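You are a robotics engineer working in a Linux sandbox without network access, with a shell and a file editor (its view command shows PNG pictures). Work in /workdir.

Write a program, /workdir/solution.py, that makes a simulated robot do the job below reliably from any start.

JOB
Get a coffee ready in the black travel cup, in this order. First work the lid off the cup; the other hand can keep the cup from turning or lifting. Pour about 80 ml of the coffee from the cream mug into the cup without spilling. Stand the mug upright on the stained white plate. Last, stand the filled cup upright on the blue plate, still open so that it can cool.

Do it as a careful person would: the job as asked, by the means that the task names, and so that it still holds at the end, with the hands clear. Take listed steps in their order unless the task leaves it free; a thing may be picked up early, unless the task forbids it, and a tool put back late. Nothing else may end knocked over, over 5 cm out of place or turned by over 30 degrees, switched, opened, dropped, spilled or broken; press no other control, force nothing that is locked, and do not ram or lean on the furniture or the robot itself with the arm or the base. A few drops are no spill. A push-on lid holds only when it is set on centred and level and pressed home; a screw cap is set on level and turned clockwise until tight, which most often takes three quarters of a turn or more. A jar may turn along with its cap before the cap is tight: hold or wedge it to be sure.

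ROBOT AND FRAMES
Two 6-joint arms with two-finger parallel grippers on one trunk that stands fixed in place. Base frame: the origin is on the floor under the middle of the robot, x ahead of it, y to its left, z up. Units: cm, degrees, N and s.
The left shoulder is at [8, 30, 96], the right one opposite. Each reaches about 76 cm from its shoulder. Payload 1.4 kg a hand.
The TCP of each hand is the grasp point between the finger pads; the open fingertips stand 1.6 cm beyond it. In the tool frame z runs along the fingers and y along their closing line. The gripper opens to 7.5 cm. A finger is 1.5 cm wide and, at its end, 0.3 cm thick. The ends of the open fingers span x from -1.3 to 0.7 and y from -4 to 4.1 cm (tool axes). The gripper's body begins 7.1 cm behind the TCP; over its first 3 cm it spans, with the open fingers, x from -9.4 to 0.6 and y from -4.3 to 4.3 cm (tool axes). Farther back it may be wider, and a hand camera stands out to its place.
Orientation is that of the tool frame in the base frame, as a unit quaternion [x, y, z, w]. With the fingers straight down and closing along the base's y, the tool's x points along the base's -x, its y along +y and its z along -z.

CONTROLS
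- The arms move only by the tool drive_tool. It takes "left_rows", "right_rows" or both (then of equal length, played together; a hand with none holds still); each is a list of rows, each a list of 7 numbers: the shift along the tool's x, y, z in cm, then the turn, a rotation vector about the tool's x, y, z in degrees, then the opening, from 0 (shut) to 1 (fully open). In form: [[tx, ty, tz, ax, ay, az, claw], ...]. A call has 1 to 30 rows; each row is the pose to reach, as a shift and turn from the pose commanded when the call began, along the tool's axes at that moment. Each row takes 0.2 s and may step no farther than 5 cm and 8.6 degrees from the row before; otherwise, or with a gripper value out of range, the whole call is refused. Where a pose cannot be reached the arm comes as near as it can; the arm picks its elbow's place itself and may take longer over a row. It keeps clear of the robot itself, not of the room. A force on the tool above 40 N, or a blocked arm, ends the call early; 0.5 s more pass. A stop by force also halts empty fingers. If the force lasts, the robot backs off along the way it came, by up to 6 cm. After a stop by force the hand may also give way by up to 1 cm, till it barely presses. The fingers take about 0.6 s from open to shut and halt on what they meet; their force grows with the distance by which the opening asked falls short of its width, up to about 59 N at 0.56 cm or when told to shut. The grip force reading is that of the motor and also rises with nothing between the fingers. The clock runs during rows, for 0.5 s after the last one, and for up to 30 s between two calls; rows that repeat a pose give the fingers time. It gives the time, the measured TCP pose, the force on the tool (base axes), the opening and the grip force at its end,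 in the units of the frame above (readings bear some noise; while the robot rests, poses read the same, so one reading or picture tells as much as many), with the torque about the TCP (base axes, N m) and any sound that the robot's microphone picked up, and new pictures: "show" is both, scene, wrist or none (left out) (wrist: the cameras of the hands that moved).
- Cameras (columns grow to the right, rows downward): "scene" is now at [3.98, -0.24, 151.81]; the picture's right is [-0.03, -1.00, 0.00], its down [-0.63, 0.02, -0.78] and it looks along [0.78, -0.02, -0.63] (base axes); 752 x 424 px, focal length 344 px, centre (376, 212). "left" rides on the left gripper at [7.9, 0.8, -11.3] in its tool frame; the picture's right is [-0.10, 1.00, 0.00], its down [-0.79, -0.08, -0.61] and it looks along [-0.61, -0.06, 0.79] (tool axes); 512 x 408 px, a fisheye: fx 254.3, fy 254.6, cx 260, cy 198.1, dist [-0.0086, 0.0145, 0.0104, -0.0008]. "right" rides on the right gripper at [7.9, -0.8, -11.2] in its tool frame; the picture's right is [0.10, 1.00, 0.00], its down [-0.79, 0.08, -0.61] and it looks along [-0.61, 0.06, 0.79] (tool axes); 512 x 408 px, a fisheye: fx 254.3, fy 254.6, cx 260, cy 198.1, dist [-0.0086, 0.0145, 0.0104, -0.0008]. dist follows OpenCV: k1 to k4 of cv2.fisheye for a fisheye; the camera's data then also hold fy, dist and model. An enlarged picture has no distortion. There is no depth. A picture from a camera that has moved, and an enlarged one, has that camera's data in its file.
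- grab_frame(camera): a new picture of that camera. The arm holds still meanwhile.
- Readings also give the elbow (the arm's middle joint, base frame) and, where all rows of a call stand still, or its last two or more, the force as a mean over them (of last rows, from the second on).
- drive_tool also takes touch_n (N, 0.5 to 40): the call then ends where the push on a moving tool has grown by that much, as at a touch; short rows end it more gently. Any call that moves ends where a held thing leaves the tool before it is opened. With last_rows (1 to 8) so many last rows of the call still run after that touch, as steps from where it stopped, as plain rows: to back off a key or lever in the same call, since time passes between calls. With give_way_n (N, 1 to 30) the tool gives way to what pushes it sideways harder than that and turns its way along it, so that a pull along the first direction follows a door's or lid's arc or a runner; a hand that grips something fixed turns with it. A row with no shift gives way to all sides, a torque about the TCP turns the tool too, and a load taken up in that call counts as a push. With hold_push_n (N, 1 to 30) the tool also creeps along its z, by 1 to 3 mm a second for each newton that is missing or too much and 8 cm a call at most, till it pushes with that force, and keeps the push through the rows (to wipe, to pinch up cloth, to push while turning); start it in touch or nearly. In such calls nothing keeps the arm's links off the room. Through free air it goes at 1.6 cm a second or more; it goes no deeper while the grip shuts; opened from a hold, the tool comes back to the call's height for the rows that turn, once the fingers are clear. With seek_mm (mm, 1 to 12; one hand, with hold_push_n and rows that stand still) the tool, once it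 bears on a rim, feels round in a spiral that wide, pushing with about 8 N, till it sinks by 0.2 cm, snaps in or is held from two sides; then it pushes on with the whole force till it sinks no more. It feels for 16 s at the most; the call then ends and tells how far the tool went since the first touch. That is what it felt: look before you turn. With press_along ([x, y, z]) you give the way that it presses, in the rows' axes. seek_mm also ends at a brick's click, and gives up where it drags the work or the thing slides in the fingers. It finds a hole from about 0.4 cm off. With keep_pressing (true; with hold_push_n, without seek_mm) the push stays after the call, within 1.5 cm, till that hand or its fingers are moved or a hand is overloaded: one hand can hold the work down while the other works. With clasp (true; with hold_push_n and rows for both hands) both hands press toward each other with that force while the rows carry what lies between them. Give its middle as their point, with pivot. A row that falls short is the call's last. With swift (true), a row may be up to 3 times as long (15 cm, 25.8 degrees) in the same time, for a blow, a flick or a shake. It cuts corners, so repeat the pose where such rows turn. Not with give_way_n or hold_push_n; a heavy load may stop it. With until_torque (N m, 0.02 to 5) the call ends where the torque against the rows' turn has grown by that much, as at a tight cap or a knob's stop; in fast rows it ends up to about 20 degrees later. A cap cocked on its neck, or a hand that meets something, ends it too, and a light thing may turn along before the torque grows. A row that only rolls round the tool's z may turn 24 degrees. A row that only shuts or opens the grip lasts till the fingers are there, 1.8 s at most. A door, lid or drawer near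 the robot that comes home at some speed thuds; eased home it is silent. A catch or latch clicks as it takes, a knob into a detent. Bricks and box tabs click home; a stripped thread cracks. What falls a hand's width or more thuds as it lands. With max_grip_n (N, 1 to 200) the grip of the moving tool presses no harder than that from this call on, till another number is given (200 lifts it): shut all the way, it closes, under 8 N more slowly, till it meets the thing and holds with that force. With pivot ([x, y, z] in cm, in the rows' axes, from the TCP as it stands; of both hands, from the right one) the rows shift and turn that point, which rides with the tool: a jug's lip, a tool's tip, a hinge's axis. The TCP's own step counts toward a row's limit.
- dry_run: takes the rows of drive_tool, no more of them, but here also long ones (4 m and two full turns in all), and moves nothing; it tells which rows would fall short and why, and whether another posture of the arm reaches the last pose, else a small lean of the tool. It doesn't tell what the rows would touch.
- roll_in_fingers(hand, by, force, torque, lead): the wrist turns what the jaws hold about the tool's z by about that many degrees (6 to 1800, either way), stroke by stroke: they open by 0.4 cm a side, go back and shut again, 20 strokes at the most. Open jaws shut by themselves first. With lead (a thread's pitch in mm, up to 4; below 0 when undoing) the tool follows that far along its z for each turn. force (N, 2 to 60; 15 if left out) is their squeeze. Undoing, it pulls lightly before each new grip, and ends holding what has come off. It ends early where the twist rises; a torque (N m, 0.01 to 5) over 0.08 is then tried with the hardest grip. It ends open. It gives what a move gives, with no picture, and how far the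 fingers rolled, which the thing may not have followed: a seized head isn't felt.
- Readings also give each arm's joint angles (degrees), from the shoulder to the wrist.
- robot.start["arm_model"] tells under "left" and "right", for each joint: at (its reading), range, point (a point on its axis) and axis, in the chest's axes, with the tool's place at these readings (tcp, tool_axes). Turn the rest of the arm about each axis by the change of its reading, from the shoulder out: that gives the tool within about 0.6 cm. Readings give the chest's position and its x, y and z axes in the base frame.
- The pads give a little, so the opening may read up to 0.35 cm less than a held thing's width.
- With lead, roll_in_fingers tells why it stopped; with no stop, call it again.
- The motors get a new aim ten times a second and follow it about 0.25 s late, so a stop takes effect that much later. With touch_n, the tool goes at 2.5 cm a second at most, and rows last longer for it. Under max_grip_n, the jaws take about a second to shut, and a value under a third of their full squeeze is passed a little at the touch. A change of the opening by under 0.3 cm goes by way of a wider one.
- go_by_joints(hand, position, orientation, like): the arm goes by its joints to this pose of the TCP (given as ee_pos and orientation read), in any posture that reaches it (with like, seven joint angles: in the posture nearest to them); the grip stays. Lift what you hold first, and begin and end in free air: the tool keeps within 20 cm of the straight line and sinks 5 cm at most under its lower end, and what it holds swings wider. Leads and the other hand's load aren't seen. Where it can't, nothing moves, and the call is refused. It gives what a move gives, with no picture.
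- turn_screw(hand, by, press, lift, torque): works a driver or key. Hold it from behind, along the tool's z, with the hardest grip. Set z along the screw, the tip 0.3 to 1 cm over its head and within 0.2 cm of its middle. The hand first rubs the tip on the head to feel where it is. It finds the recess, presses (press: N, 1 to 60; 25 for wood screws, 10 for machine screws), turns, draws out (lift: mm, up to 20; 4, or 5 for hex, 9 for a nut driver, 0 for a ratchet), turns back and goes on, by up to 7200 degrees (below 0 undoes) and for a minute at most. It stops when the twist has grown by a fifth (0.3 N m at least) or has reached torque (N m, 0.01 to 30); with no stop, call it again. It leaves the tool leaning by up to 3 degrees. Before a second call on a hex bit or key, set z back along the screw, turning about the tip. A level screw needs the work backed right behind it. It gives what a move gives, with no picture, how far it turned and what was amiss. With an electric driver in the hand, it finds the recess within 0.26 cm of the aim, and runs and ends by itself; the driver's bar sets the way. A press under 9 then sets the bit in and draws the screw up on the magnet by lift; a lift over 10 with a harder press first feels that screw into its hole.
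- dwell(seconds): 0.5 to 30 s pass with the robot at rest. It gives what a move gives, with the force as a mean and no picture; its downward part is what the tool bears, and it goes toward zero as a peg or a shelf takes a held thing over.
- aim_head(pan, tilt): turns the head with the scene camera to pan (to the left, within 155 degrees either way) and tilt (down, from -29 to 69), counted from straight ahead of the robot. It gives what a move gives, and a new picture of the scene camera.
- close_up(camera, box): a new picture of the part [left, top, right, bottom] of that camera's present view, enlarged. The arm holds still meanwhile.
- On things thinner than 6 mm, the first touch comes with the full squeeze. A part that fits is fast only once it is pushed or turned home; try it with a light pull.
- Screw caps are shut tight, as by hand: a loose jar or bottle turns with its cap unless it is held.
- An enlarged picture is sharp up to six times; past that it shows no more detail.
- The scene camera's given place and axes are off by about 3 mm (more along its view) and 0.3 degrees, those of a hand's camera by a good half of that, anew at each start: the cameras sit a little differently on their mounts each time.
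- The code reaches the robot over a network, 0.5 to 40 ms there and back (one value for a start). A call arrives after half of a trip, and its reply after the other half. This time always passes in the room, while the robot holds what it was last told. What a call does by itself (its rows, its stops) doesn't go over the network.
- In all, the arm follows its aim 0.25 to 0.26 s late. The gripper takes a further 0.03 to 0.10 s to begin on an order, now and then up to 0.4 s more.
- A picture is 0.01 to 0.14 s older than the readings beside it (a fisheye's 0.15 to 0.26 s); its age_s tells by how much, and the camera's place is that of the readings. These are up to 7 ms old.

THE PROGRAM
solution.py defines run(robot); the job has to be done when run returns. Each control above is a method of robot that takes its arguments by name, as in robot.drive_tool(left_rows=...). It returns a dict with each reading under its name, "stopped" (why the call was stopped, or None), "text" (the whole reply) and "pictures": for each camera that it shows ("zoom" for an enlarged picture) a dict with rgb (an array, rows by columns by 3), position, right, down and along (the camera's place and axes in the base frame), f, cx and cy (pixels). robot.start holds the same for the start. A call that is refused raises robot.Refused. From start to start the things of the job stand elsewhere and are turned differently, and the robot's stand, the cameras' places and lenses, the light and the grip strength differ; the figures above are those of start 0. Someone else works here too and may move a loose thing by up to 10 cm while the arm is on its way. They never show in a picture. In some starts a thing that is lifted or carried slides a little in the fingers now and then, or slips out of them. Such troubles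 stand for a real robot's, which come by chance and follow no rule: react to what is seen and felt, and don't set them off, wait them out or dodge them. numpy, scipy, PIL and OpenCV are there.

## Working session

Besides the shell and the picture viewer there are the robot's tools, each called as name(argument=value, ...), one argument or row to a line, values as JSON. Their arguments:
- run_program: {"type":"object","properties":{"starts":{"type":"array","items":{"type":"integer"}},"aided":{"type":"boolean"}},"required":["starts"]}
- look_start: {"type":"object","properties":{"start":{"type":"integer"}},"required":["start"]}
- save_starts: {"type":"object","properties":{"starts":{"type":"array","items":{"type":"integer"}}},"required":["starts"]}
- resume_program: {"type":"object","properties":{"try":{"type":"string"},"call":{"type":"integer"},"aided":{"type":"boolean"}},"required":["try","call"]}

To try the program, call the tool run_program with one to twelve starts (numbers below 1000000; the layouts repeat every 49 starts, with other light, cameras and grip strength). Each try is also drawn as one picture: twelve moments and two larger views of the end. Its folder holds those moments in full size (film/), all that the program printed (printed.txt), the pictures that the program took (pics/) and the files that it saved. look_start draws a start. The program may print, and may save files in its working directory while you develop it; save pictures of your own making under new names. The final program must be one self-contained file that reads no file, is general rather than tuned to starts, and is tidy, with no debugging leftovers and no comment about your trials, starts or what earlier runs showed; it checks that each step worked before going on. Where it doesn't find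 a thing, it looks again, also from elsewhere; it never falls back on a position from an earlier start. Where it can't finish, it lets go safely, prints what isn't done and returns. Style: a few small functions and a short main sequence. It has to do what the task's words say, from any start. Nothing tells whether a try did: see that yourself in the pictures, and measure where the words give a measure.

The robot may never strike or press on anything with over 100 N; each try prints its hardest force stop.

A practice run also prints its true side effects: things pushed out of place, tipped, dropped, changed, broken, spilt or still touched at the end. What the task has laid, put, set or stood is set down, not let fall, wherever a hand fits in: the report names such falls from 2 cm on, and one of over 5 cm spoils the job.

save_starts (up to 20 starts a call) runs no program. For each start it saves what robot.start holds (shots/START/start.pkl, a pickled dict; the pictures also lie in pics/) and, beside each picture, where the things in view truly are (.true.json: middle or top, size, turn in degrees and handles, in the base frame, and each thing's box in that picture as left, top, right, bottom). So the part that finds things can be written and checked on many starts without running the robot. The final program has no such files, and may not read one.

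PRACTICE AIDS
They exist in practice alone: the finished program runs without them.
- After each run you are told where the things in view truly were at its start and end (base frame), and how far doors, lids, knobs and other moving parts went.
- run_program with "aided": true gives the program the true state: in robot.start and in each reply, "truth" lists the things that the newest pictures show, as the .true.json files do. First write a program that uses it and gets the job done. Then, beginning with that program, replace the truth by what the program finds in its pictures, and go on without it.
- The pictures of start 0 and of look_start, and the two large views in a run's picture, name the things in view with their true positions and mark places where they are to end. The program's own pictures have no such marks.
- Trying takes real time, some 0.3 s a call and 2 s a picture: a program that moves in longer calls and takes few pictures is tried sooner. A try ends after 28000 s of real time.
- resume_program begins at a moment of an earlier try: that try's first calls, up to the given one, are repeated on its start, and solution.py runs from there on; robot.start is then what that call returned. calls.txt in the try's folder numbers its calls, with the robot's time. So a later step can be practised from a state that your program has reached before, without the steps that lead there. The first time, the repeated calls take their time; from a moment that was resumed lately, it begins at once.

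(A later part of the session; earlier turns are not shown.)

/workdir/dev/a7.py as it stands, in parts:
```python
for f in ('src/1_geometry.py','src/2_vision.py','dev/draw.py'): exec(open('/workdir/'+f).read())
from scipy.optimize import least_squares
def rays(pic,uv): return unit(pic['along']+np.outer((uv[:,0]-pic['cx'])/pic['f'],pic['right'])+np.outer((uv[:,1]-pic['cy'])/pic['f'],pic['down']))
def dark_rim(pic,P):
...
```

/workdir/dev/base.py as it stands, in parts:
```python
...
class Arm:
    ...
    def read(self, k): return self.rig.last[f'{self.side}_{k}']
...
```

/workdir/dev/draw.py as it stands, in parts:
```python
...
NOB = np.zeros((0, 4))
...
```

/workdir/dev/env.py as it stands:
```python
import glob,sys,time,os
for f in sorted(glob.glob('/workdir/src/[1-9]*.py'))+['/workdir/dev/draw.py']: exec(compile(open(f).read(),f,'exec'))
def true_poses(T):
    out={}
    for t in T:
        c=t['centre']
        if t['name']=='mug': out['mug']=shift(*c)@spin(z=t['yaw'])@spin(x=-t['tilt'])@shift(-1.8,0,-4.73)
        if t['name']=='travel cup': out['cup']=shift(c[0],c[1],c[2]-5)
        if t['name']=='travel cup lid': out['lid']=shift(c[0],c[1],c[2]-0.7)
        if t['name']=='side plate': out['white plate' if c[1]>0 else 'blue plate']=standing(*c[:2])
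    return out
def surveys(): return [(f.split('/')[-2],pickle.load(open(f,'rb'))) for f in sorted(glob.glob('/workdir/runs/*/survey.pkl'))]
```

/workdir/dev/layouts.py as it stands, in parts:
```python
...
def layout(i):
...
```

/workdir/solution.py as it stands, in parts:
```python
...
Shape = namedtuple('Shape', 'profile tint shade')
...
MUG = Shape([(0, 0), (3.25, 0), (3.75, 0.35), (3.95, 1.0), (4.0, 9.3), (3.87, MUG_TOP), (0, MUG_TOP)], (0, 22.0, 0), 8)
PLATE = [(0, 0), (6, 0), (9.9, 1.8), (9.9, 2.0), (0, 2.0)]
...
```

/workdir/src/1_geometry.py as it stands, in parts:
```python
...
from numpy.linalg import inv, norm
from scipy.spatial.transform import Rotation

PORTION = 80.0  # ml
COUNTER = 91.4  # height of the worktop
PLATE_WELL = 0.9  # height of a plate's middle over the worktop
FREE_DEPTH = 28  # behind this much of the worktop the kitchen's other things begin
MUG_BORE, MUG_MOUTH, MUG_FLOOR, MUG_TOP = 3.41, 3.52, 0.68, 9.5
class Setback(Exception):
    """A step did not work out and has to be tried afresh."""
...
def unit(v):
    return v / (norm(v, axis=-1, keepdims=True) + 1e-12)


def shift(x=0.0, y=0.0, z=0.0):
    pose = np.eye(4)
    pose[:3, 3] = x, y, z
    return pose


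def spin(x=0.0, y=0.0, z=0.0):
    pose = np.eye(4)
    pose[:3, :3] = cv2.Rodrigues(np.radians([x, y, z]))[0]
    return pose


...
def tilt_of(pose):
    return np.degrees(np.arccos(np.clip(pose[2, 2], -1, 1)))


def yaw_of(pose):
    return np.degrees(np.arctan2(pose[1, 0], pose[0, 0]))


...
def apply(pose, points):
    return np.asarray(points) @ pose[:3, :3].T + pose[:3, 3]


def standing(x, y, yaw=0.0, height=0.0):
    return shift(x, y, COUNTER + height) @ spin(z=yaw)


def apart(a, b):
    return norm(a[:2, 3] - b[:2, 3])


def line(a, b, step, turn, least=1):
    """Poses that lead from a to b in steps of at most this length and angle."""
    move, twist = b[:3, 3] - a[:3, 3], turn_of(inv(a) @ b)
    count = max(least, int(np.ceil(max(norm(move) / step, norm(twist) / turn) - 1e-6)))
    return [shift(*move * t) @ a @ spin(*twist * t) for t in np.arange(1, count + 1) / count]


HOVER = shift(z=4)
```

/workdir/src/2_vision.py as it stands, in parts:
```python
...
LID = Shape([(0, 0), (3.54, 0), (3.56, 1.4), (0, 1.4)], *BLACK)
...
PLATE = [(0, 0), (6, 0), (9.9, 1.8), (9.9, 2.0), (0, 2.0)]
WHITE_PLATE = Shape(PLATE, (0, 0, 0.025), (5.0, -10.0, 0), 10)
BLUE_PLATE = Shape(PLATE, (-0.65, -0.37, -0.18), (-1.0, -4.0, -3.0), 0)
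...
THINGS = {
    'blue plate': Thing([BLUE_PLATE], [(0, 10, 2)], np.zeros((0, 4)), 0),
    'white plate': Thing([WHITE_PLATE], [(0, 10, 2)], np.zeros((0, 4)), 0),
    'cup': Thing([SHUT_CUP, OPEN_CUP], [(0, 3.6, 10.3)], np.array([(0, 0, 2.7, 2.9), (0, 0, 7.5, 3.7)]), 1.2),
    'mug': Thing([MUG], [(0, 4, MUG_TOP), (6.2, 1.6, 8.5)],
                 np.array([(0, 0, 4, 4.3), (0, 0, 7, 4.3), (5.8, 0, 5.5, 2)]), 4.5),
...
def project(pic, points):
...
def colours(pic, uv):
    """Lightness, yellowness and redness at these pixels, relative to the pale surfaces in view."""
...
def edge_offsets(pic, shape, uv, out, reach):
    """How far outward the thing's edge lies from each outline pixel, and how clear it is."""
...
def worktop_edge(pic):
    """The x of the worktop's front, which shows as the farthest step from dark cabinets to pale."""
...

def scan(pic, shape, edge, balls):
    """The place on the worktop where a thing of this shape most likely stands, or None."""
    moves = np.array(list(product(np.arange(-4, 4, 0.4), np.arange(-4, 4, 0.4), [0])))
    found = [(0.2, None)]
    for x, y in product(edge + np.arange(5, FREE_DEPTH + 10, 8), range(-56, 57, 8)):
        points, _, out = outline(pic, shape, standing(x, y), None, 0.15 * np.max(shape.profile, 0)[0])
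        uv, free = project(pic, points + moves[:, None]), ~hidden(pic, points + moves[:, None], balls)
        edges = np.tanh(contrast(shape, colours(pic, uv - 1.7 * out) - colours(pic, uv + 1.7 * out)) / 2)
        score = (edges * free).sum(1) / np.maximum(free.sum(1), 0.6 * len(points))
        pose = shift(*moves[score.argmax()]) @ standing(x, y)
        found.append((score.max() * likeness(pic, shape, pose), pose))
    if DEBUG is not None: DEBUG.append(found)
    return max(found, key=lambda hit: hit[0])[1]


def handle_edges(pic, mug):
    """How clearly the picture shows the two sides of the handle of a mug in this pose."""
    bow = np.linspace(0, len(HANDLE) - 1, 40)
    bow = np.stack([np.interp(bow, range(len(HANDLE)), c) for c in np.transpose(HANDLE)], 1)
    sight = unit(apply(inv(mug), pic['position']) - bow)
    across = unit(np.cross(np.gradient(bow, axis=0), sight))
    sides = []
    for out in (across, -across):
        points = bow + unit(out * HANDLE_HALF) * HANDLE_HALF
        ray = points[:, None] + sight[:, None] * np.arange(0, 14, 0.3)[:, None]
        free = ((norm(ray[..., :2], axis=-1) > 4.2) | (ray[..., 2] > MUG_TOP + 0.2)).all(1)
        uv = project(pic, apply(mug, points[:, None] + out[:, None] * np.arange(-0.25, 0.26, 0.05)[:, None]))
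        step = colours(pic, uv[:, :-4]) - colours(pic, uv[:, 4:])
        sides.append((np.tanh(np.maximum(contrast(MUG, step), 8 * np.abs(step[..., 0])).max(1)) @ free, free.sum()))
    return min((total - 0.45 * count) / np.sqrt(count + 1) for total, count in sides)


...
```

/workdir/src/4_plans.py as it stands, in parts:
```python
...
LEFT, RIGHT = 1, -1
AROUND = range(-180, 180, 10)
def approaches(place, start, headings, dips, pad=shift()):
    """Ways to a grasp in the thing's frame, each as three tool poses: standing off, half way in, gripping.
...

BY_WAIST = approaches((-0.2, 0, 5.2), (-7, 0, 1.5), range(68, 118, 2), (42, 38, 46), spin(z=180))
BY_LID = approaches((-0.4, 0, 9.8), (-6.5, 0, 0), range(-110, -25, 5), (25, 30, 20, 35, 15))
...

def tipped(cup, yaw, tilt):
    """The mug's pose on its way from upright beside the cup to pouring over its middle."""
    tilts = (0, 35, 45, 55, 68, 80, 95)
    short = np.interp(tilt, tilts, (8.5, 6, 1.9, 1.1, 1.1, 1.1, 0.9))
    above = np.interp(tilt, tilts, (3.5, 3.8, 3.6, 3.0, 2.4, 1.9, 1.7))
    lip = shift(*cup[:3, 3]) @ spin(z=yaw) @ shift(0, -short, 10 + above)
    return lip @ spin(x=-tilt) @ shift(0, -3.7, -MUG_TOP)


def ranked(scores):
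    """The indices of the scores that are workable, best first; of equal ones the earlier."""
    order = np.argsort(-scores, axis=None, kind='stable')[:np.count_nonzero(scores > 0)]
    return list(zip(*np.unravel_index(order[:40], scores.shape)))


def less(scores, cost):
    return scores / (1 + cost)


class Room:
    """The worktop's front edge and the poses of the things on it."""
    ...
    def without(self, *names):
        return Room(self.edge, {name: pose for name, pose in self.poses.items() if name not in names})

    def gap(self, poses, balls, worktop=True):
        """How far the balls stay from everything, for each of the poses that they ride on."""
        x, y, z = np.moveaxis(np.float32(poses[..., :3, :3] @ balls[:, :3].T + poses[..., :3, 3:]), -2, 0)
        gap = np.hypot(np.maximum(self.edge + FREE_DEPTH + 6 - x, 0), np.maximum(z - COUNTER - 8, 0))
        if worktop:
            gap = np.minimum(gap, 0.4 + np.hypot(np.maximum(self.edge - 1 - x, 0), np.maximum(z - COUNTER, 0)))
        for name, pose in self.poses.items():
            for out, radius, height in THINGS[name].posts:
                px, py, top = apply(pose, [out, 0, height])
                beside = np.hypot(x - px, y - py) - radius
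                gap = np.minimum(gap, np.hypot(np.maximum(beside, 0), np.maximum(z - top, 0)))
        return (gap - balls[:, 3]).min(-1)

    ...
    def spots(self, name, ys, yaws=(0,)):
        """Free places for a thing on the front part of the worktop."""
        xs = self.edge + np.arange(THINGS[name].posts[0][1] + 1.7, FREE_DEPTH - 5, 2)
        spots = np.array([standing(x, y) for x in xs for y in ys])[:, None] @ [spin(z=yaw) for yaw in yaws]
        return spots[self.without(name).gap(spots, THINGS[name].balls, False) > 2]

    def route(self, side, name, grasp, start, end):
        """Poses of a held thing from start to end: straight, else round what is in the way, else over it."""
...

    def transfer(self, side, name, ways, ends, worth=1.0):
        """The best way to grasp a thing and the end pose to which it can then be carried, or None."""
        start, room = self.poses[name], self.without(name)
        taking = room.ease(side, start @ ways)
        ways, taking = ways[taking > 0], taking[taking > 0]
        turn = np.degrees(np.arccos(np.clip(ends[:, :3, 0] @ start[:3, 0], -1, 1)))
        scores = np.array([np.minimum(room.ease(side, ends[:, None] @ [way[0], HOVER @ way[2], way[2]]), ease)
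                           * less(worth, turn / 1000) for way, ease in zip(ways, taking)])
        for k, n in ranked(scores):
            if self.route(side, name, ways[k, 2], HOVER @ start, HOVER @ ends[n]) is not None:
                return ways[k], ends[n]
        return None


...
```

View /workdir/pics/m.png

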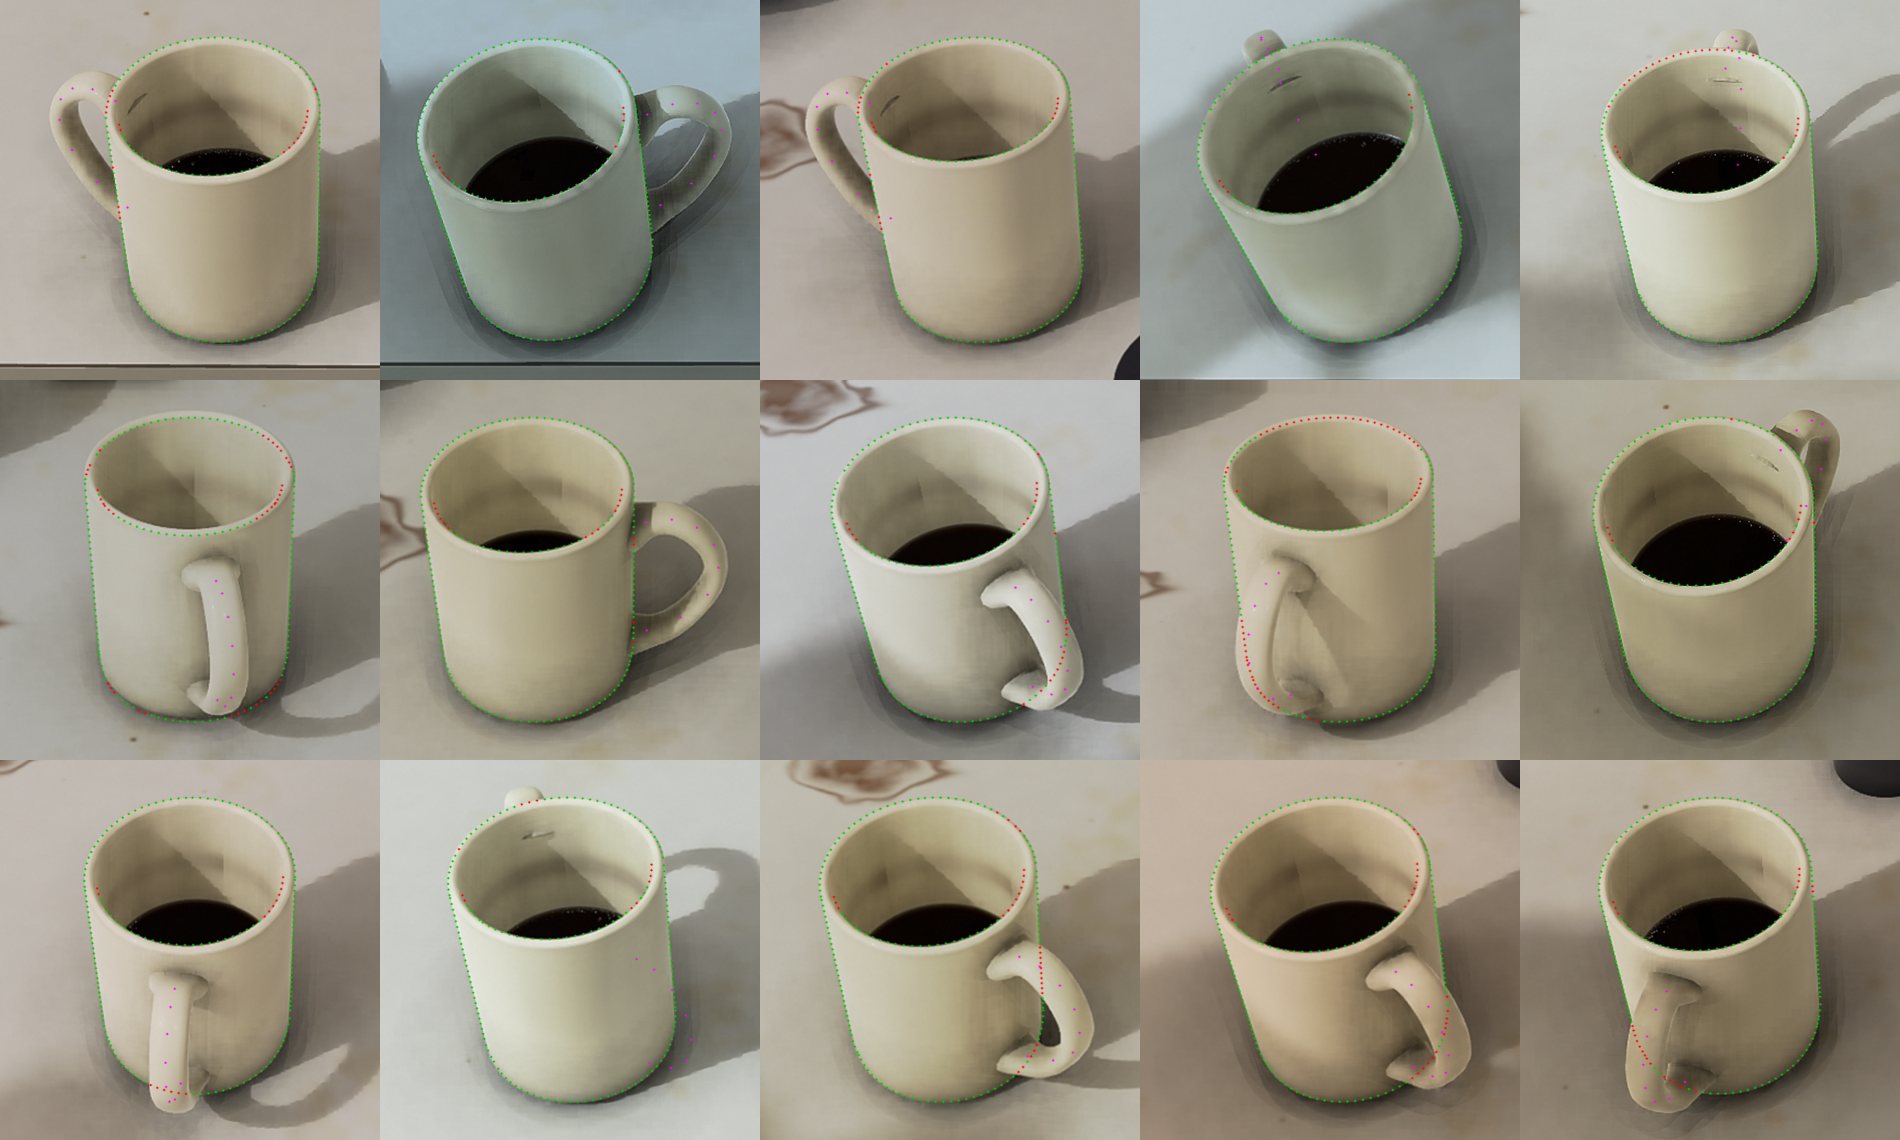

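```bash
cd /workdir; cat > dev/v3.py <<'E'
exec(open('/workdir/dev/env.py').read())
DEBUG=[];S=surveys()
def test(name,sh):
    r=[];loc=[]
    for n,s in S:
        T=true_poses(s['truth']); w=s['wide']; e=worktop_edge(w); scan(w,sh,e,NOB); f=DEBUG[-1][1:]
        good=max(h[0] for h in f if apart(h[1],T[name])<2); bad=max((h for h in f if apart(h[1],T[name])>8),key=lambda h:h[0])
        r.append((good,bad[0])); loc.append((int(bad[1][0,3]-e),int(bad[1][1,3]-T['blue plate'][1,3])))
    r=np.array(r); print(name,sh[1:],'good',r[:,0].min().round(2),r[:,0].mean().round(2),'bad',r[:,1].max().round(2),'ratio',(r[:,1]/r[:,0]).max().round(2),loc[:6])
for c,t,sd in [((0,0,.025),(5,-10,0),10),((0,0,.025),(10,-20,10),5),((-0.05,0.02,.1),(10,-20,10),8),((-0.05,0.02,.1),(10,-30,20),5)]: test('white plate',Shape(PLATE,c,t,sd))
for c,t,sd in [((-0.12,0.125,0.04),(0,22,0),8),((-0.12,0.14,0.04),(0,22,0),8),((-0.12,0.155,0.04),(0,22,0),8),((-0.12,0.14,0.04),(0,22,0),3)]: test('mug',Shape(MUG.profile,c,t,sd))
E
python dev/v3.py
```

```text
white plate ((0, 0, 0.025), (5, -10, 0), 10) good 0.5 0.56 bad 0.5 ratio 0.91 [(39, 86), (6, 13), (5, 34), (38, -25), (40, -17), (39, 74)]
white plate ((0, 0, 0.025), (10, -20, 10), 5) good 0.48 0.56 bad 0.45 ratio 0.9 [(5, 50), (27, 46), (5, 34), (35, 45), (7, 19), (39, 74)]
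white plate ((-0.05, 0.02, 0.1), (10, -20, 10), 8) good 0.05 0.12 bad 0.17 ratio 1.48 [(39, 86), (36, 82), (22, 48), (28, 62), (40, 82), (33, 43)]
white plate ((-0.05, 0.02, 0.1), (10, -30, 20), 5) good 0.05 0.12 bad 0.15 ratio 1.36 [(39, 86), (16, 49), (22, 48), (35, 87), (6, 72), (36, 72)]
mug ((-0.12, 0.125, 0.04), (0, 22, 0), 8) good 0.31 0.52 bad 0.28 ratio 0.93 [(39, 80), (39, 76), (38, 70), (6, 39), (1, 45), (39, 32)]
mug ((-0.12, 0.14, 0.04), (0, 22, 0), 8) good 0.29 0.49 bad 0.21 ratio 0.72 [(23, -1), (39, 76), (32, 34), (25, 0), (38, 83), (38, 67)]
mug ((-0.12, 0.155, 0.04), (0, 22, 0), 8) good 0.29 0.45 bad 0.12 ratio 0.36 [(31, -5), (39, 76), (32, 34), (25, 0), (20, 42), (39, 32)]
mug ((-0.12, 0.14, 0.04), (0, 22, 0), 3) good 0.21 0.34 bad 0.13 ratio 0.64 [(31, -5), (39, 76), (31, 34), (25, 0), (38, 83), (39, 32)]
```

```bash
cd /workdir; python - <<'E'
s=open('/workdir/src/2_vision.py').read()
s=s.replace("(-0.12, 0.125, 0.04)","(-0.12, 0.15, 0.04)").replace("PLATE, (0, 0, 0.025)","PLATE, (0, 0, 0.04)")
s=s.replace('''def scan(pic, shape, edge, balls):
    """The place on the worktop where a thing of this shape most likely stands, or None."""''','''def scan(pic, shape, edge, balls):
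    """The places on the worktop where a thing of this shape may stand, the likeliest first."""''')
s=s.replace("    found = [(0.2, None)]\n","    found, places = [], []\n")
s=s.replace('''    if DEBUG is not None: DEBUG.append(found)
    return max(found, key=lambda hit: hit[0])[1]
''','''    for score, pose in sorted(found, key=lambda hit: -hit[0]):
        if score > 0.1 and all(apart(pose, other) > 5 for other in places):
            places.append(pose)
    return places[:4]
''')
s=s.replace("    return min((total - 0.45 * count) / np.sqrt(count + 1) for total, count in sides)","    return min((total - 0.45 * count) / np.sqrt(count + 1) - count / len(bow) for total, count in sides)")
s+='''def camera_shift(pic, hand, width):
    """How far along the tool's y a hand's camera sits off its given place, by the fingers' edges, or None."""
    back, offsets = np.linspace(0.5, 3, 12), []
    for sign in (1, -1):
        edge = np.c_[-0.6 - 0.9 * back, np.full(12, sign * width / 2), 1.6 - back]
        uv = project(pic, apply(hand, edge))
        inward = project(pic, apply(hand, edge - [0, sign, 0])) - uv
        offset, clear = edge_offsets(pic, LID, uv, unit(inward), 12)
        if np.median(clear) < 0.8:
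            return None
        offsets.append(np.median((offset / norm(inward, axis=1))[clear > 0.7]))
    return (offsets[0] - offsets[1]) / 2 if abs(sum(offsets)) < 0.35 else None


def coffee_edge(pic, mug):
    """Sight lines to the outline of the dark coffee in a tilted mug."""
    colours(pic, np.zeros((1, 2)))
    ring = [(4.4 * np.cos(a), 4.4 * np.sin(a), MUG_TOP) for a in np.linspace(0, 2 * np.pi, 30)]
    mouth = cv2.fillPoly(np.zeros(pic['rgb'].shape[:2], np.uint8), [np.int32(project(pic, apply(mug, ring)))], 1)
    dark = cv2.morphologyEx(np.uint8(pic['colours'][..., 0] < -1.15), cv2.MORPH_OPEN, np.ones((5, 5)))
    count, labels = cv2.connectedComponents(dark)
    inside = np.bincount(labels.ravel(), np.where(mouth, 1.0, -0.5).ravel() * dark.ravel(), count)
    if inside.max() < 1000:
        raise Setback('the coffee in the mug is not in sight')
    edge = cv2.findContours(np.uint8(labels == inside.argmax()), cv2.RETR_EXTERNAL, cv2.CHAIN_APPROX_NONE)[0][0]
    uv = (edge[::4, 0] + 0.5 - [pic['cx'], pic['cy']]) / pic['f']
    return pic['along'] + uv @ [pic['right'], pic['down']]


def gauge(pic, expected):
    """The pose of the tilted mug and the millilitres in it.

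    The coffee's outline is made by the near rim, by the wall and by the floor, which fixes both.
    """
    rays, eye = coffee_edge(pic, expected), pic['position']

    def pose(x):
        return shift(*x[:3]) @ expected @ shift(z=5) @ spin(*x[3:5]) @ shift(z=-5)

    def misfit(x, scale):
        mug = pose(x)
        mouth = eye + rays * ((apply(mug, [0, 0, MUG_TOP - 0.1]) - eye) @ mug[:3, 2] / (rays @ mug[:3, 2:3]))
        mouth, level = apply(inv(mug), [mouth, eye + rays * (mug[2, 3] + x[5] - eye[2]) / rays[:, 2:]])
        outside = np.max([np.hypot(*mouth.T[:2]) - MUG_MOUTH, np.hypot(*level.T[:2]) - MUG_BORE,
                          MUG_FLOOR - level[:, 2]], 0)
        return np.r_[0.4 * np.arcsinh(outside / scale), x[:3] / 1.5, x[3:5] / 5]

    rough = [least_squares(misfit, [0, 0, 0, tilt, 0, level], args=[0.3]).x for tilt in (-5, 5) for level in (1, 3)]
    best = min((least_squares(misfit, x, args=[0.04]) for x in rough), key=lambda fit: fit.cost)
    if np.median(np.abs(best.fun)) > 0.4:
        raise Setback('the coffee in the mug cannot be made out')
    return pose(best.x), mug_volume(tilt_of(pose(best.x)), best.x[5])


# ---------------------------------------------------------------- coffee

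def mug_volume(tilt, level):
    """Millilitres in the tilted mug when the coffee stands this high over the middle of its foot."""
    z = np.arange(MUG_FLOOR - 0.16, MUG_TOP, 0.1)
    wet = np.subtract.outer(level, z * np.cos(np.radians(tilt))) / (MUG_BORE * np.sin(np.radians(tilt)))
    wet = np.clip(wet, -1, 1)
    return 0.1 * MUG_BORE ** 2 * (np.arccos(-wet) + wet * np.sqrt(1 - wet ** 2)).sum(-1)


def lip_height(tilt):
    return MUG_TOP * np.cos(np.radians(tilt)) - MUG_MOUTH * np.sin(np.radians(tilt))


def remainder(volume, tilts):
    """What stays in the mug after these rows of tilts. The lip works as a round weir."""
    heads = np.linspace(0, 2.5, 11)
    for tilt in np.interp(np.arange(0, len(tilts) - 1, 0.25), range(len(tilts)), tilts):
        volume -= 0.05 * WEIR * np.interp(volume, mug_volume(tilt, lip_height(tilt) + heads), heads) ** 2
    return volume


def stroke(ready, volume, portion):
    """Rows of tilts that pour the portion. They are brisk, since a thin stream runs down the mug's side."""
    rises = [np.linspace(ready, peak, 1 + int(np.ceil((peak - ready) / 7.8))) for peak in np.arange(ready + 5, 92, 0.5)]
    return min((np.r_[rise, rise[::-1]] for rise in rises), key=lambda t: abs(volume - remainder(volume, t) - portion))


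'''
open('/workdir/src/2_vision.py','w').write(s)
s=open('/workdir/src/1_geometry.py').read()
s=s.replace("from scipy.spatial","from scipy.optimize import least_squares\nfrom scipy.spatial").replace("PORTION = 80.0  # ml\n","PORTION = 80.0  # ml\nENOUGH = 70.0  # ml; with less the cup is topped up\nWEIR = 100.0  # ml a second over the mug's lip when the coffee stands 1 cm above it\n")
open('/workdir/src/1_geometry.py','w').write(s)

s=open('/workdir/src/4_plans.py').read()
a=s.index("BY_WAIST ="); b=s.index("def tipped")
s=s[:a]+'''# claw: the opening on the way in. force: of the grip, in N. widths: what the grip reads when it is right.
Hold = namedtuple('Hold', 'side claw force widths ways')
BY_WAIST = Hold(RIGHT, 1, 45, (5.3, 6.5),
                approaches((-0.2, 0, 5.2), (-7, 0, 1.5), range(68, 118, 2), (42, 38, 46), spin(z=180)))
BY_LID = Hold(LEFT, 1, 45, (6.6, 7.3),
              approaches((-0.4, 0, 9.8), (-6.5, 0, 0), range(-110, -25, 5), (25, 30, 20, 35, 15)))
BY_TOP = Hold(RIGHT, 1, 40, (5.9, 7.3),
              approaches((0, 0, 9.8), (-6.5, 0, 1), AROUND, (40, 35, 45, 30, 25, 20), shift(1.8, 0, 0.8)))
BY_HANDLE = Hold(LEFT, 0.7, 200, (0.9, 2.1), np.vstack([
    approaches((-6.8, 0, z), (-6, 0, 1.5), [180], [dip])
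    for z, dip in ((5.3, 35), (5.3, 40), (5.3, 45), (5.6, 31), (6.2, 27), (6.8, 23))]))
BY_RIM = Hold(LEFT, 0.45, 45, (0.25, 1.6), np.vstack([
    approaches((0.3, y, 9.4 - 0.02 * dip), (-2, 0, 6), AROUND, [dip])
    for dip in (50, 45, 55, 40, 35, 30, 25) for y in (-3.55, 3.55)]))
BY_RIM = BY_RIM._replace(ways=BY_RIM.ways[BY_RIM.ways[:, 2, 0, 3] < 2])
POUR_YAWS = (115, 120, 110, 125, 105, 130, 135, 100, 140)

# way: the approach in the room. start: the thing's pose once the fingers have shut. end: where it is to go.
Move = namedtuple('Move', 'name hold way start end')


'''+s[b:]
a=s.index("    def transfer(")
s=s[:a]+'''    def grasps(self, name, hold):
        """The workable grasps of a thing with their ease. A handle that is gripped askew swings into line."""
        pose, found = self.poses[name], []
        for skew in (0, -8, 8, -16, 16, -24, 24) if hold is BY_HANDLE else (0,):
            start = pose @ shift(6.8) @ spin(z=skew) @ shift(-6.8)
            ease = less(self.without(name).ease(hold.side, start @ hold.ways), abs(skew) / 12)
            if not skew or self.without(name).gap(start, THINGS[name].balls, False) > 1:
                found += [(e, Move(name, hold, start @ way, start, None)) for e, way in zip(ease, hold.ways) if e > 0]
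        return found

    def transfer(self, name, holds, ends, worth=1.0):
        """The best move of a thing to one of the end poses, or None."""
        room, options = self.without(name), []
        for ease, move in [grasp for hold in holds for grasp in self.grasps(name, hold) if len(ends)]:
            out, _, grasp = inv(move.start) @ move.way
            turn = np.arccos(np.clip(ends[:, :3, 0] @ move.start[:3, 0], -1, 1))
            scores = np.minimum(room.ease(move.hold.side, ends[:, None] @ [out, HOVER @ grasp, grasp]), ease)
            scores = less(scores * worth, turn / 15)
            options.append((scores.max(), move._replace(end=ends[scores.argmax()]), grasp))
        for score, move, grasp in sorted(options, key=lambda option: -option[0])[:8]:
            if score > 0 and self.route(move.hold.side, name, grasp, HOVER @ move.start, HOVER @ move.end) is not None:
                return move
        return None


def opening_ease(room, cups):
    """For each place of the cup, the ease of each pair of a hold on its waist and a grasp of its lid."""
    hold, pull = (room.without('cup').ease(by.side, cups[:, None, None] @ by.ways) for by in (BY_WAIST, BY_LID))
    between = np.degrees(np.arccos(np.clip(-BY_WAIST.ways[:, 0, :3, 1] @ BY_LID.ways[:, 0, :3, 1].T, -1, 1)))
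    return np.minimum(np.minimum(hold[:, :, None], pull[:, None]), (between - 141) / 16)


def pouring_ease(room, cups, grasp=BY_HANDLE.ways[0, 2]):
    """For each place of the cup, the ease of pouring into it from each side."""
    ways = np.array([[tipped(shift(), yaw, tilt) @ grasp for tilt in (0, 35, 55, 75, 92)] for yaw in POUR_YAWS])
    return room.without('mug', 'cup').ease(LEFT, cups[:, None, None] @ ways)


def working_ease(room, cups, shut):
    """How well each place of the cup serves for what is still to be done with it."""
    ease = pouring_ease(room, cups).max(1)
    return np.minimum(ease, opening_ease(room, cups).max((1, 2))) if shut else ease


def stations(room, shut):
    """Places to work on the cup, with their worth: its own if that will do."""
    cup = room.poses['cup']
    if working_ease(room, cup[None], shut)[0] > 0.2:
        return cup[None], np.ones(1)
    spots = room.spots('cup', np.arange(-24, 12, 1.5))
    worth = less(working_ease(room, spots, shut), norm(spots[:, :2, 3] - cup[:2, 3], axis=1) / 200)
    return spots[worth > 0.3], worth[worth > 0.3]


def mug_move(room, shut):
    """A move that leaves the mug out of the way, with its handle toward the left hand."""
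    cups, worth = stations(room.without('mug'), shut)
    if not len(cups):
        return None
    cup = cups[worth.argmax()]
    later, spots = room.having(cup=cup), room.spots('mug', range(-4, 36, 3), range(110, 200, 15))
    worth = np.minimum(later.without('mug').ease(LEFT, spots[:, None] @ BY_HANDLE.ways[0]),
                       (later.without('mug').gap(spots, THINGS['mug'].balls, False) - 2) / 2)
    spots, worth = spots[worth > 0], worth[worth > 0]
    if shut:
        worth = worth * [opening_ease(later.having(mug=spot), cup[None]).max() for spot in spots]
    worth = less(worth, norm(spots[:, :2, 3] - room.poses['mug'][:2, 3], axis=1) / 150)
    return room.transfer('mug', [BY_HANDLE, BY_RIM], spots[worth > 0], worth[worth > 0])


def preparation(room, shut):
    """The move that has to come before the cup can be opened and filled, or None if all stands well."""
    cups, worth = stations(room, shut)
    handy = max((ease for ease, _ in room.grasps('mug', BY_HANDLE)), default=0)
    settled = len(cups) and apart(cups[0], room.poses['cup']) == 0
    move = mug_move(room, shut) if handy < 0.4 or not len(cups) else None
    if not move and not settled:
        move = room.transfer('cup', [BY_TOP], turned(cups, range(-40, 41, 20)), np.repeat(worth, 5))
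    if not move and not (settled and handy):
        move = mug_move(room, shut)
        if not move:
            raise Setback('the cup or the mug is out of reach')
    return move


def lid_place(room, grasp):
    """A pose in which the lid can be laid on the worktop. It may lean, so that the hand's camera stays clear."""
    heading = yaw_of(grasp @ spin(y=-90))
    spots = room.spots('lid', range(-24, 60, 3), range(-70, 31, 20))
    leans = np.array([0, 8, 16, 24])
    ends = spots[:, None] @ [shift(z=3.55 * np.sin(np.radians(a))) @ spin(y=a) @ spin(z=-heading) for a in leans]
    ease = room.ease(LEFT, np.stack([ends, HOVER @ ends, shift(-5, 0, 4) @ ends], 2) @ grasp)
    handle = apply(room.poses['mug'], [21, 0, 0])
    space = np.minimum(room.gap(spots, THINGS['lid'].balls, False), norm(spots[:, :3, 3] - handle, axis=1) - 6)
    space = np.minimum(space, 2 * (spots[:, 0, 3] - room.edge - 3))
    scores = less(np.maximum(ease, 0) * np.clip(space / 8, 0, 1)[:, None], leans / 60)
    if not scores.size or scores.max() <= 0:
        raise Setback('there is no free place for the lid')
    return ends[np.unravel_index(scores.argmax(), scores.shape)]


'''
a=s.index("def ranked"); b=s.index("def less")
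s=s[:a]+'''def turned(poses, yaws):
    return (np.reshape(poses, (-1, 1, 4, 4)) @ [spin(z=yaw) for yaw in yaws]).reshape(-1, 4, 4)


'''+s[b:]
s=s.replace("        spots = np.array([standing(x, y) for x in xs for y in ys])[:, None] @ [spin(z=yaw) for yaw in yaws]","        spots = turned([standing(x, y) for x in xs for y in ys], yaws)")
s=s.replace("    def gap(self,","""    def having(self, **poses):
        return Room(self.edge, {**self.poses, **poses})

    def gap(self,""")
open('/workdir/src/4_plans.py','w').write(s)
E
cat > dev/p2.py <<'E'
exec(open('/workdir/dev/env.py').read())
sys.path.insert(0,'/workdir/dev'); from layouts import layout
def room_of(i):
    l=layout(i)
    return Room(l['edge'],{'cup':standing(*l['cup']),'mug':standing(*l['mug']),'white plate':standing(*l['white']),'blue plate':standing(*l['blue'])})
def hd(P): return f"h{yaw_of(P@spin(y=-90)):.0f}/d{tilt_of(P)-90:.0f}"
def xy(P): return f"({P[0,3]:.0f},{P[1,3]:.0f},{yaw_of(P):.0f})"
def sim(R):
    out=[]
    try:
        for shut in (True,False):
            for k in range(5):
                m=preparation(R,shut)
                if not m: break
                out.append(f"{m.name}{'R' if m.hold is BY_RIM else ''}{xy(m.start)}>{xy(m.end)}{hd(m.way[2])}"); R=R.having(**{m.name:m.end})
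            else: raise Setback('loop')
            if shut:
                e=opening_ease(R,R.poses['cup'][None])[0]; a,b=np.unravel_index(e.argmax(),e.shape)
                g=shift(z=-8.9)@BY_LID.ways[b,2]; L=lid_place(R,g)
                out.append(f"open{e.max():.1f} {hd(BY_WAIST.ways[a,2])} {hd(g)} lid{xy(L@g)}t{tilt_of(L):.0f}"); R=R.having(lid=L)
        e,m=max(R.grasps('mug',BY_HANDLE),key=lambda g:g[0]); out.append(f'handle{e:.1f}')
        for n,p,h in (('mug','white plate',BY_HANDLE),('cup','blue plate',BY_TOP)):
            m=R.without(p).transfer(n,[h],turned(shift(z=PLATE_WELL)@R.poses[p],AROUND))
            if not m: raise Setback('plate '+n)
            R=R.having(**{n:m.end}); out.append(hd(m.end@inv(m.start)@m.way[2]))
    except Setback as s: return False,out+['FAIL '+str(s)]
    return True,out
if len(sys.argv)==1:
    for i in range(20):
        t=time.time(); ok,out=sim(room_of(i)); print(i,*out,round(time.time()-t,1))
else:
    rng=np.random.default_rng(int(sys.argv[1])); N=int(sys.argv[2]); bad=0
    for k in range(N):
        while True:
            R=room_of(k%20); n=rng.choice(list(R.poses)); a=rng.uniform(0,6.3); d=rng.uniform(0,float(sys.argv[3]))
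            R.poses[n]=shift(d*np.cos(a),d*np.sin(a))@R.poses[n]
            if R.poses['mug'][0,3]<68: R.poses['mug']=R.poses['mug']@spin(z=rng.uniform(0,360))
            if R.poses[n][0,3]>R.edge+THINGS[n].posts[0][1] and R.poses[n][0,3]<76 and all(apart(R.poses[n],p)>THINGS[n].posts[0][1]+THINGS[o].posts[0][1]+4 for o,p in R.poses.items() if o!=n): break
        ok,out=sim(R); bad+=not ok
        if not ok: print(k%20,R.edge,*[o[0]+xy(p) for o,p in R.poses.items()],*out)
    print('bad',bad,'of',N)
E
python dev/p2.py; python - <<'E'
exec(open('/workdir/dev/env.py').read())
for WEIR in (54,80,100,130,170):
    print(WEIR,[round(120-remainder(120,np.array([50,56,63.5,71,78.5,80,80,72.5,65,57.5,50])-o)) for o in (2,3,4)],stroke(52,120,80),[round(120-remainder(120,stroke(52,120,80)+o)) for o in (-2,2)])
print([(t,round(mug_volume(t,lip_height(t)))) for t in (55,59,63,70,75)])
E
```

```text
0 mugR(57,5,62)>(64,8,125)h-78/d30 open0.2 h78/d42 h-70/d15 lid(59,57,170)t16 handle1.0 h-40/d35 h-10/d35 1.2
1 mugR(53,7,81)>(42,14,110)h-69/d50 cup(62,-15,0)>(54,-12,0)h-20/d40 open1.0 h84/d42 h-80/d20 lid(44,54,150)t16 handle1.0 h-50/d35 h-30/d40 2.0
2 mugR(37,20,36)>(38,20,125)h-64/d50 cup(60,-2,0)>(47,-2,0)h10/d40 open1.0 h98/d46 h-95/d25 lid(53,30,170)t24 handle1.0 h-30/d35 h-20/d40 1.7
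3 mugR(50,9,-129)>(42,11,-175)h-29/d50 cup(64,-13,0)>(52,-9,0)h-10/d40 open1.0 h88/d46 h-90/d20 lid(44,57,150)t16 handle1.0 h-0/d35 h-30/d40 1.3
4 mugR(49,8,-5)>(42,11,110)h-85/d35 open0.7 h86/d46 h-85/d20 lid(44,57,150)t16 handle1.0 h-50/d35 h-20/d40 0.8
5 mugR(57,13,-148)>(56,14,-175)h2/d50 open1.0 h100/d42 h-80/d25 lid(44,54,150)t16 handle1.0 h-0/d35 h-20/d40 0.3
6 cup(63,6,0)>(42,0,0)h30/d25 mugR(47,14,-136)>(46,14,-175)h-26/d50 open0.7 h106/d46 h-55/d25 lid(56,57,-170)t24 handle1.0 h-0/d35 h-20/d40 0.7
7 mug(73,0,176)>(68,2,170)h-4/d27 open1.0 h80/d42 h-80/d25 lid(54,51,150)t16 handle1.0 h-10/d35 h-10/d30 0.4
8 cup(61,3,0)>(42,-6,0)h30/d35 open0.9 h96/d46 h-60/d35 lid(44,54,150)t16 handle1.0 h-20/d35 h-20/d40 0.3
9 mugR(41,9,72)>(52,14,140)h-88/d50 cup(60,1,0)>(44,4,0)h20/d40 open1.0 h106/d42 h-55/d25 lid(44,57,150)t16 handle1.0 h-40/d35 h-10/d40 0.7
10 mugR(58,5,-94)>(58,8,-175)h26/d30 open1.0 h92/d42 h-85/d25 lid(44,48,150)t16 handle1.0 h-0/d35 h-30/d40 0.3
11 mugR(42,12,-70)>(50,14,170)h40/d25 cup(61,8,0)>(44,0,0)h70/d20 open1.0 h102/d46 h-55/d25 lid(44,54,150)t16 handle1.0 h-10/d35 h-20/d40 0.6
12 mugR(67,12,65)>(60,20,140)h-55/d25 open0.5 h98/d46 h-85/d25 lid(52,57,170)t16 handle1.0 h-40/d35 h-10/d40 0.4
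13 mugR(51,14,-138)>(50,14,-175)h-18/d50 open0.3 h100/d46 h-50/d25 lid(42,24,130)t16 handle1.0 h-0/d35 h-20/d40 0.6
14 open0.2 h82/d38 h-70/d20 lid(59,54,170)t16 handle0.9 h-20/d31 h-20/d35 0.1
15 cup(59,0,0)>(53,-3,20)h50/d40 mugR(41,6,-36)>(38,2,-175)h34/d30 open0.7 h72/d46 h-110/d25 lid(39,51,150)t16 handle1.0 h-0/d35 h-20/d40 1.1
16 cup(53,-15,0)>(42,-12,0)h-30/d40 open1.0 h92/d46 h-65/d30 lid(44,54,150)t16 handle1.0 h-10/d35 h-30/d40 0.3
17 mugR(43,13,67)>(52,14,140)h-83/d35 cup(56,4,0)>(46,0,0)h60/d40 open1.0 h100/d46 h-60/d30 lid(44,54,150)t16 handle1.0 h-40/d35 h-20/d40 0.9
18 mugR(54,11,20)>(52,17,110)h-70/d45 open0.6 h92/d42 h-60/d35 lid(54,57,-170)t16 handle1.0 h-50/d35 h0/d25 0.6
19 mugR(48,3,-111)>(52,14,170)h19/d40 cup(60,-3,0)>(46,0,0)h0/d40 open1.0 h100/d46 h-60/d30 lid(44,57,150)t16 handle1.0 h-10/d35 h-20/d40 0.7
54 [53, 48, 44] [52.  58.7 65.4 72.1 78.8 85.5 85.5 78.8 72.1 65.4 58.7 52. ] [71, 88]
80 [62, 57, 53] [52.  58.3 64.6 70.9 77.2 83.5 83.5 77.2 70.9 64.6 58.3 52. ] [73, 90]
100 [66, 62, 57] [52.   59.62 67.25 74.88 82.5  82.5  74.88 67.25 59.62 52.  ] [72, 89]
130 [71, 67, 62] [52.   59.25 66.5  73.75 81.   81.   73.75 66.5  59.25 52.  ] [71, 89]
170 [76, 71, 67] [52. 59. 66. 73. 80. 80. 73. 66. 59. 52.] [72, 89]
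[(55, 147), (59, 122), (63, 98), (70, 61), (75, 39)]
```

```bash
cd /workdir && ls . src dev runs && wc -l src/*.py
```

```text
.:
dev
pics
runs
shots
solution.py
src
start0

dev:
a1.py
a2.py
a3.py
a4.py
a5.py
a6.py
a7.py
base.py
c1.py
draw.py
e1.py
e2.py
e3.py
e4.py
e5.py
e6.py
e7.py
e8.py
env.py
fit.py
layouts.py
mk7.sh
mk8.sh
mont.py
mot.py
p1.py
p2.py
v1.py
v2.py
v3.py

runs:
002_start0
003_start5
004_start5
005_start5
006_start5
007_start5
008_start5
009_start5
010_start5
011_start5
012_start5
013_start5
014_start0
014_start11
014_start12
014_start2
014_start4
014_start7
015_start10
015_start13
015_start14
015_start15
015_start16
015_start18
015_start3
015_start6
015_start8

src:
1_geometry.py
2_vision.py
3_arms.py
4_plans.py
6_rig.py
   83 src/1_geometry.py
  298 src/2_vision.py
  122 src/3_arms.py
  206 src/4_plans.py
   37 src/6_rig.py
  746 total
```

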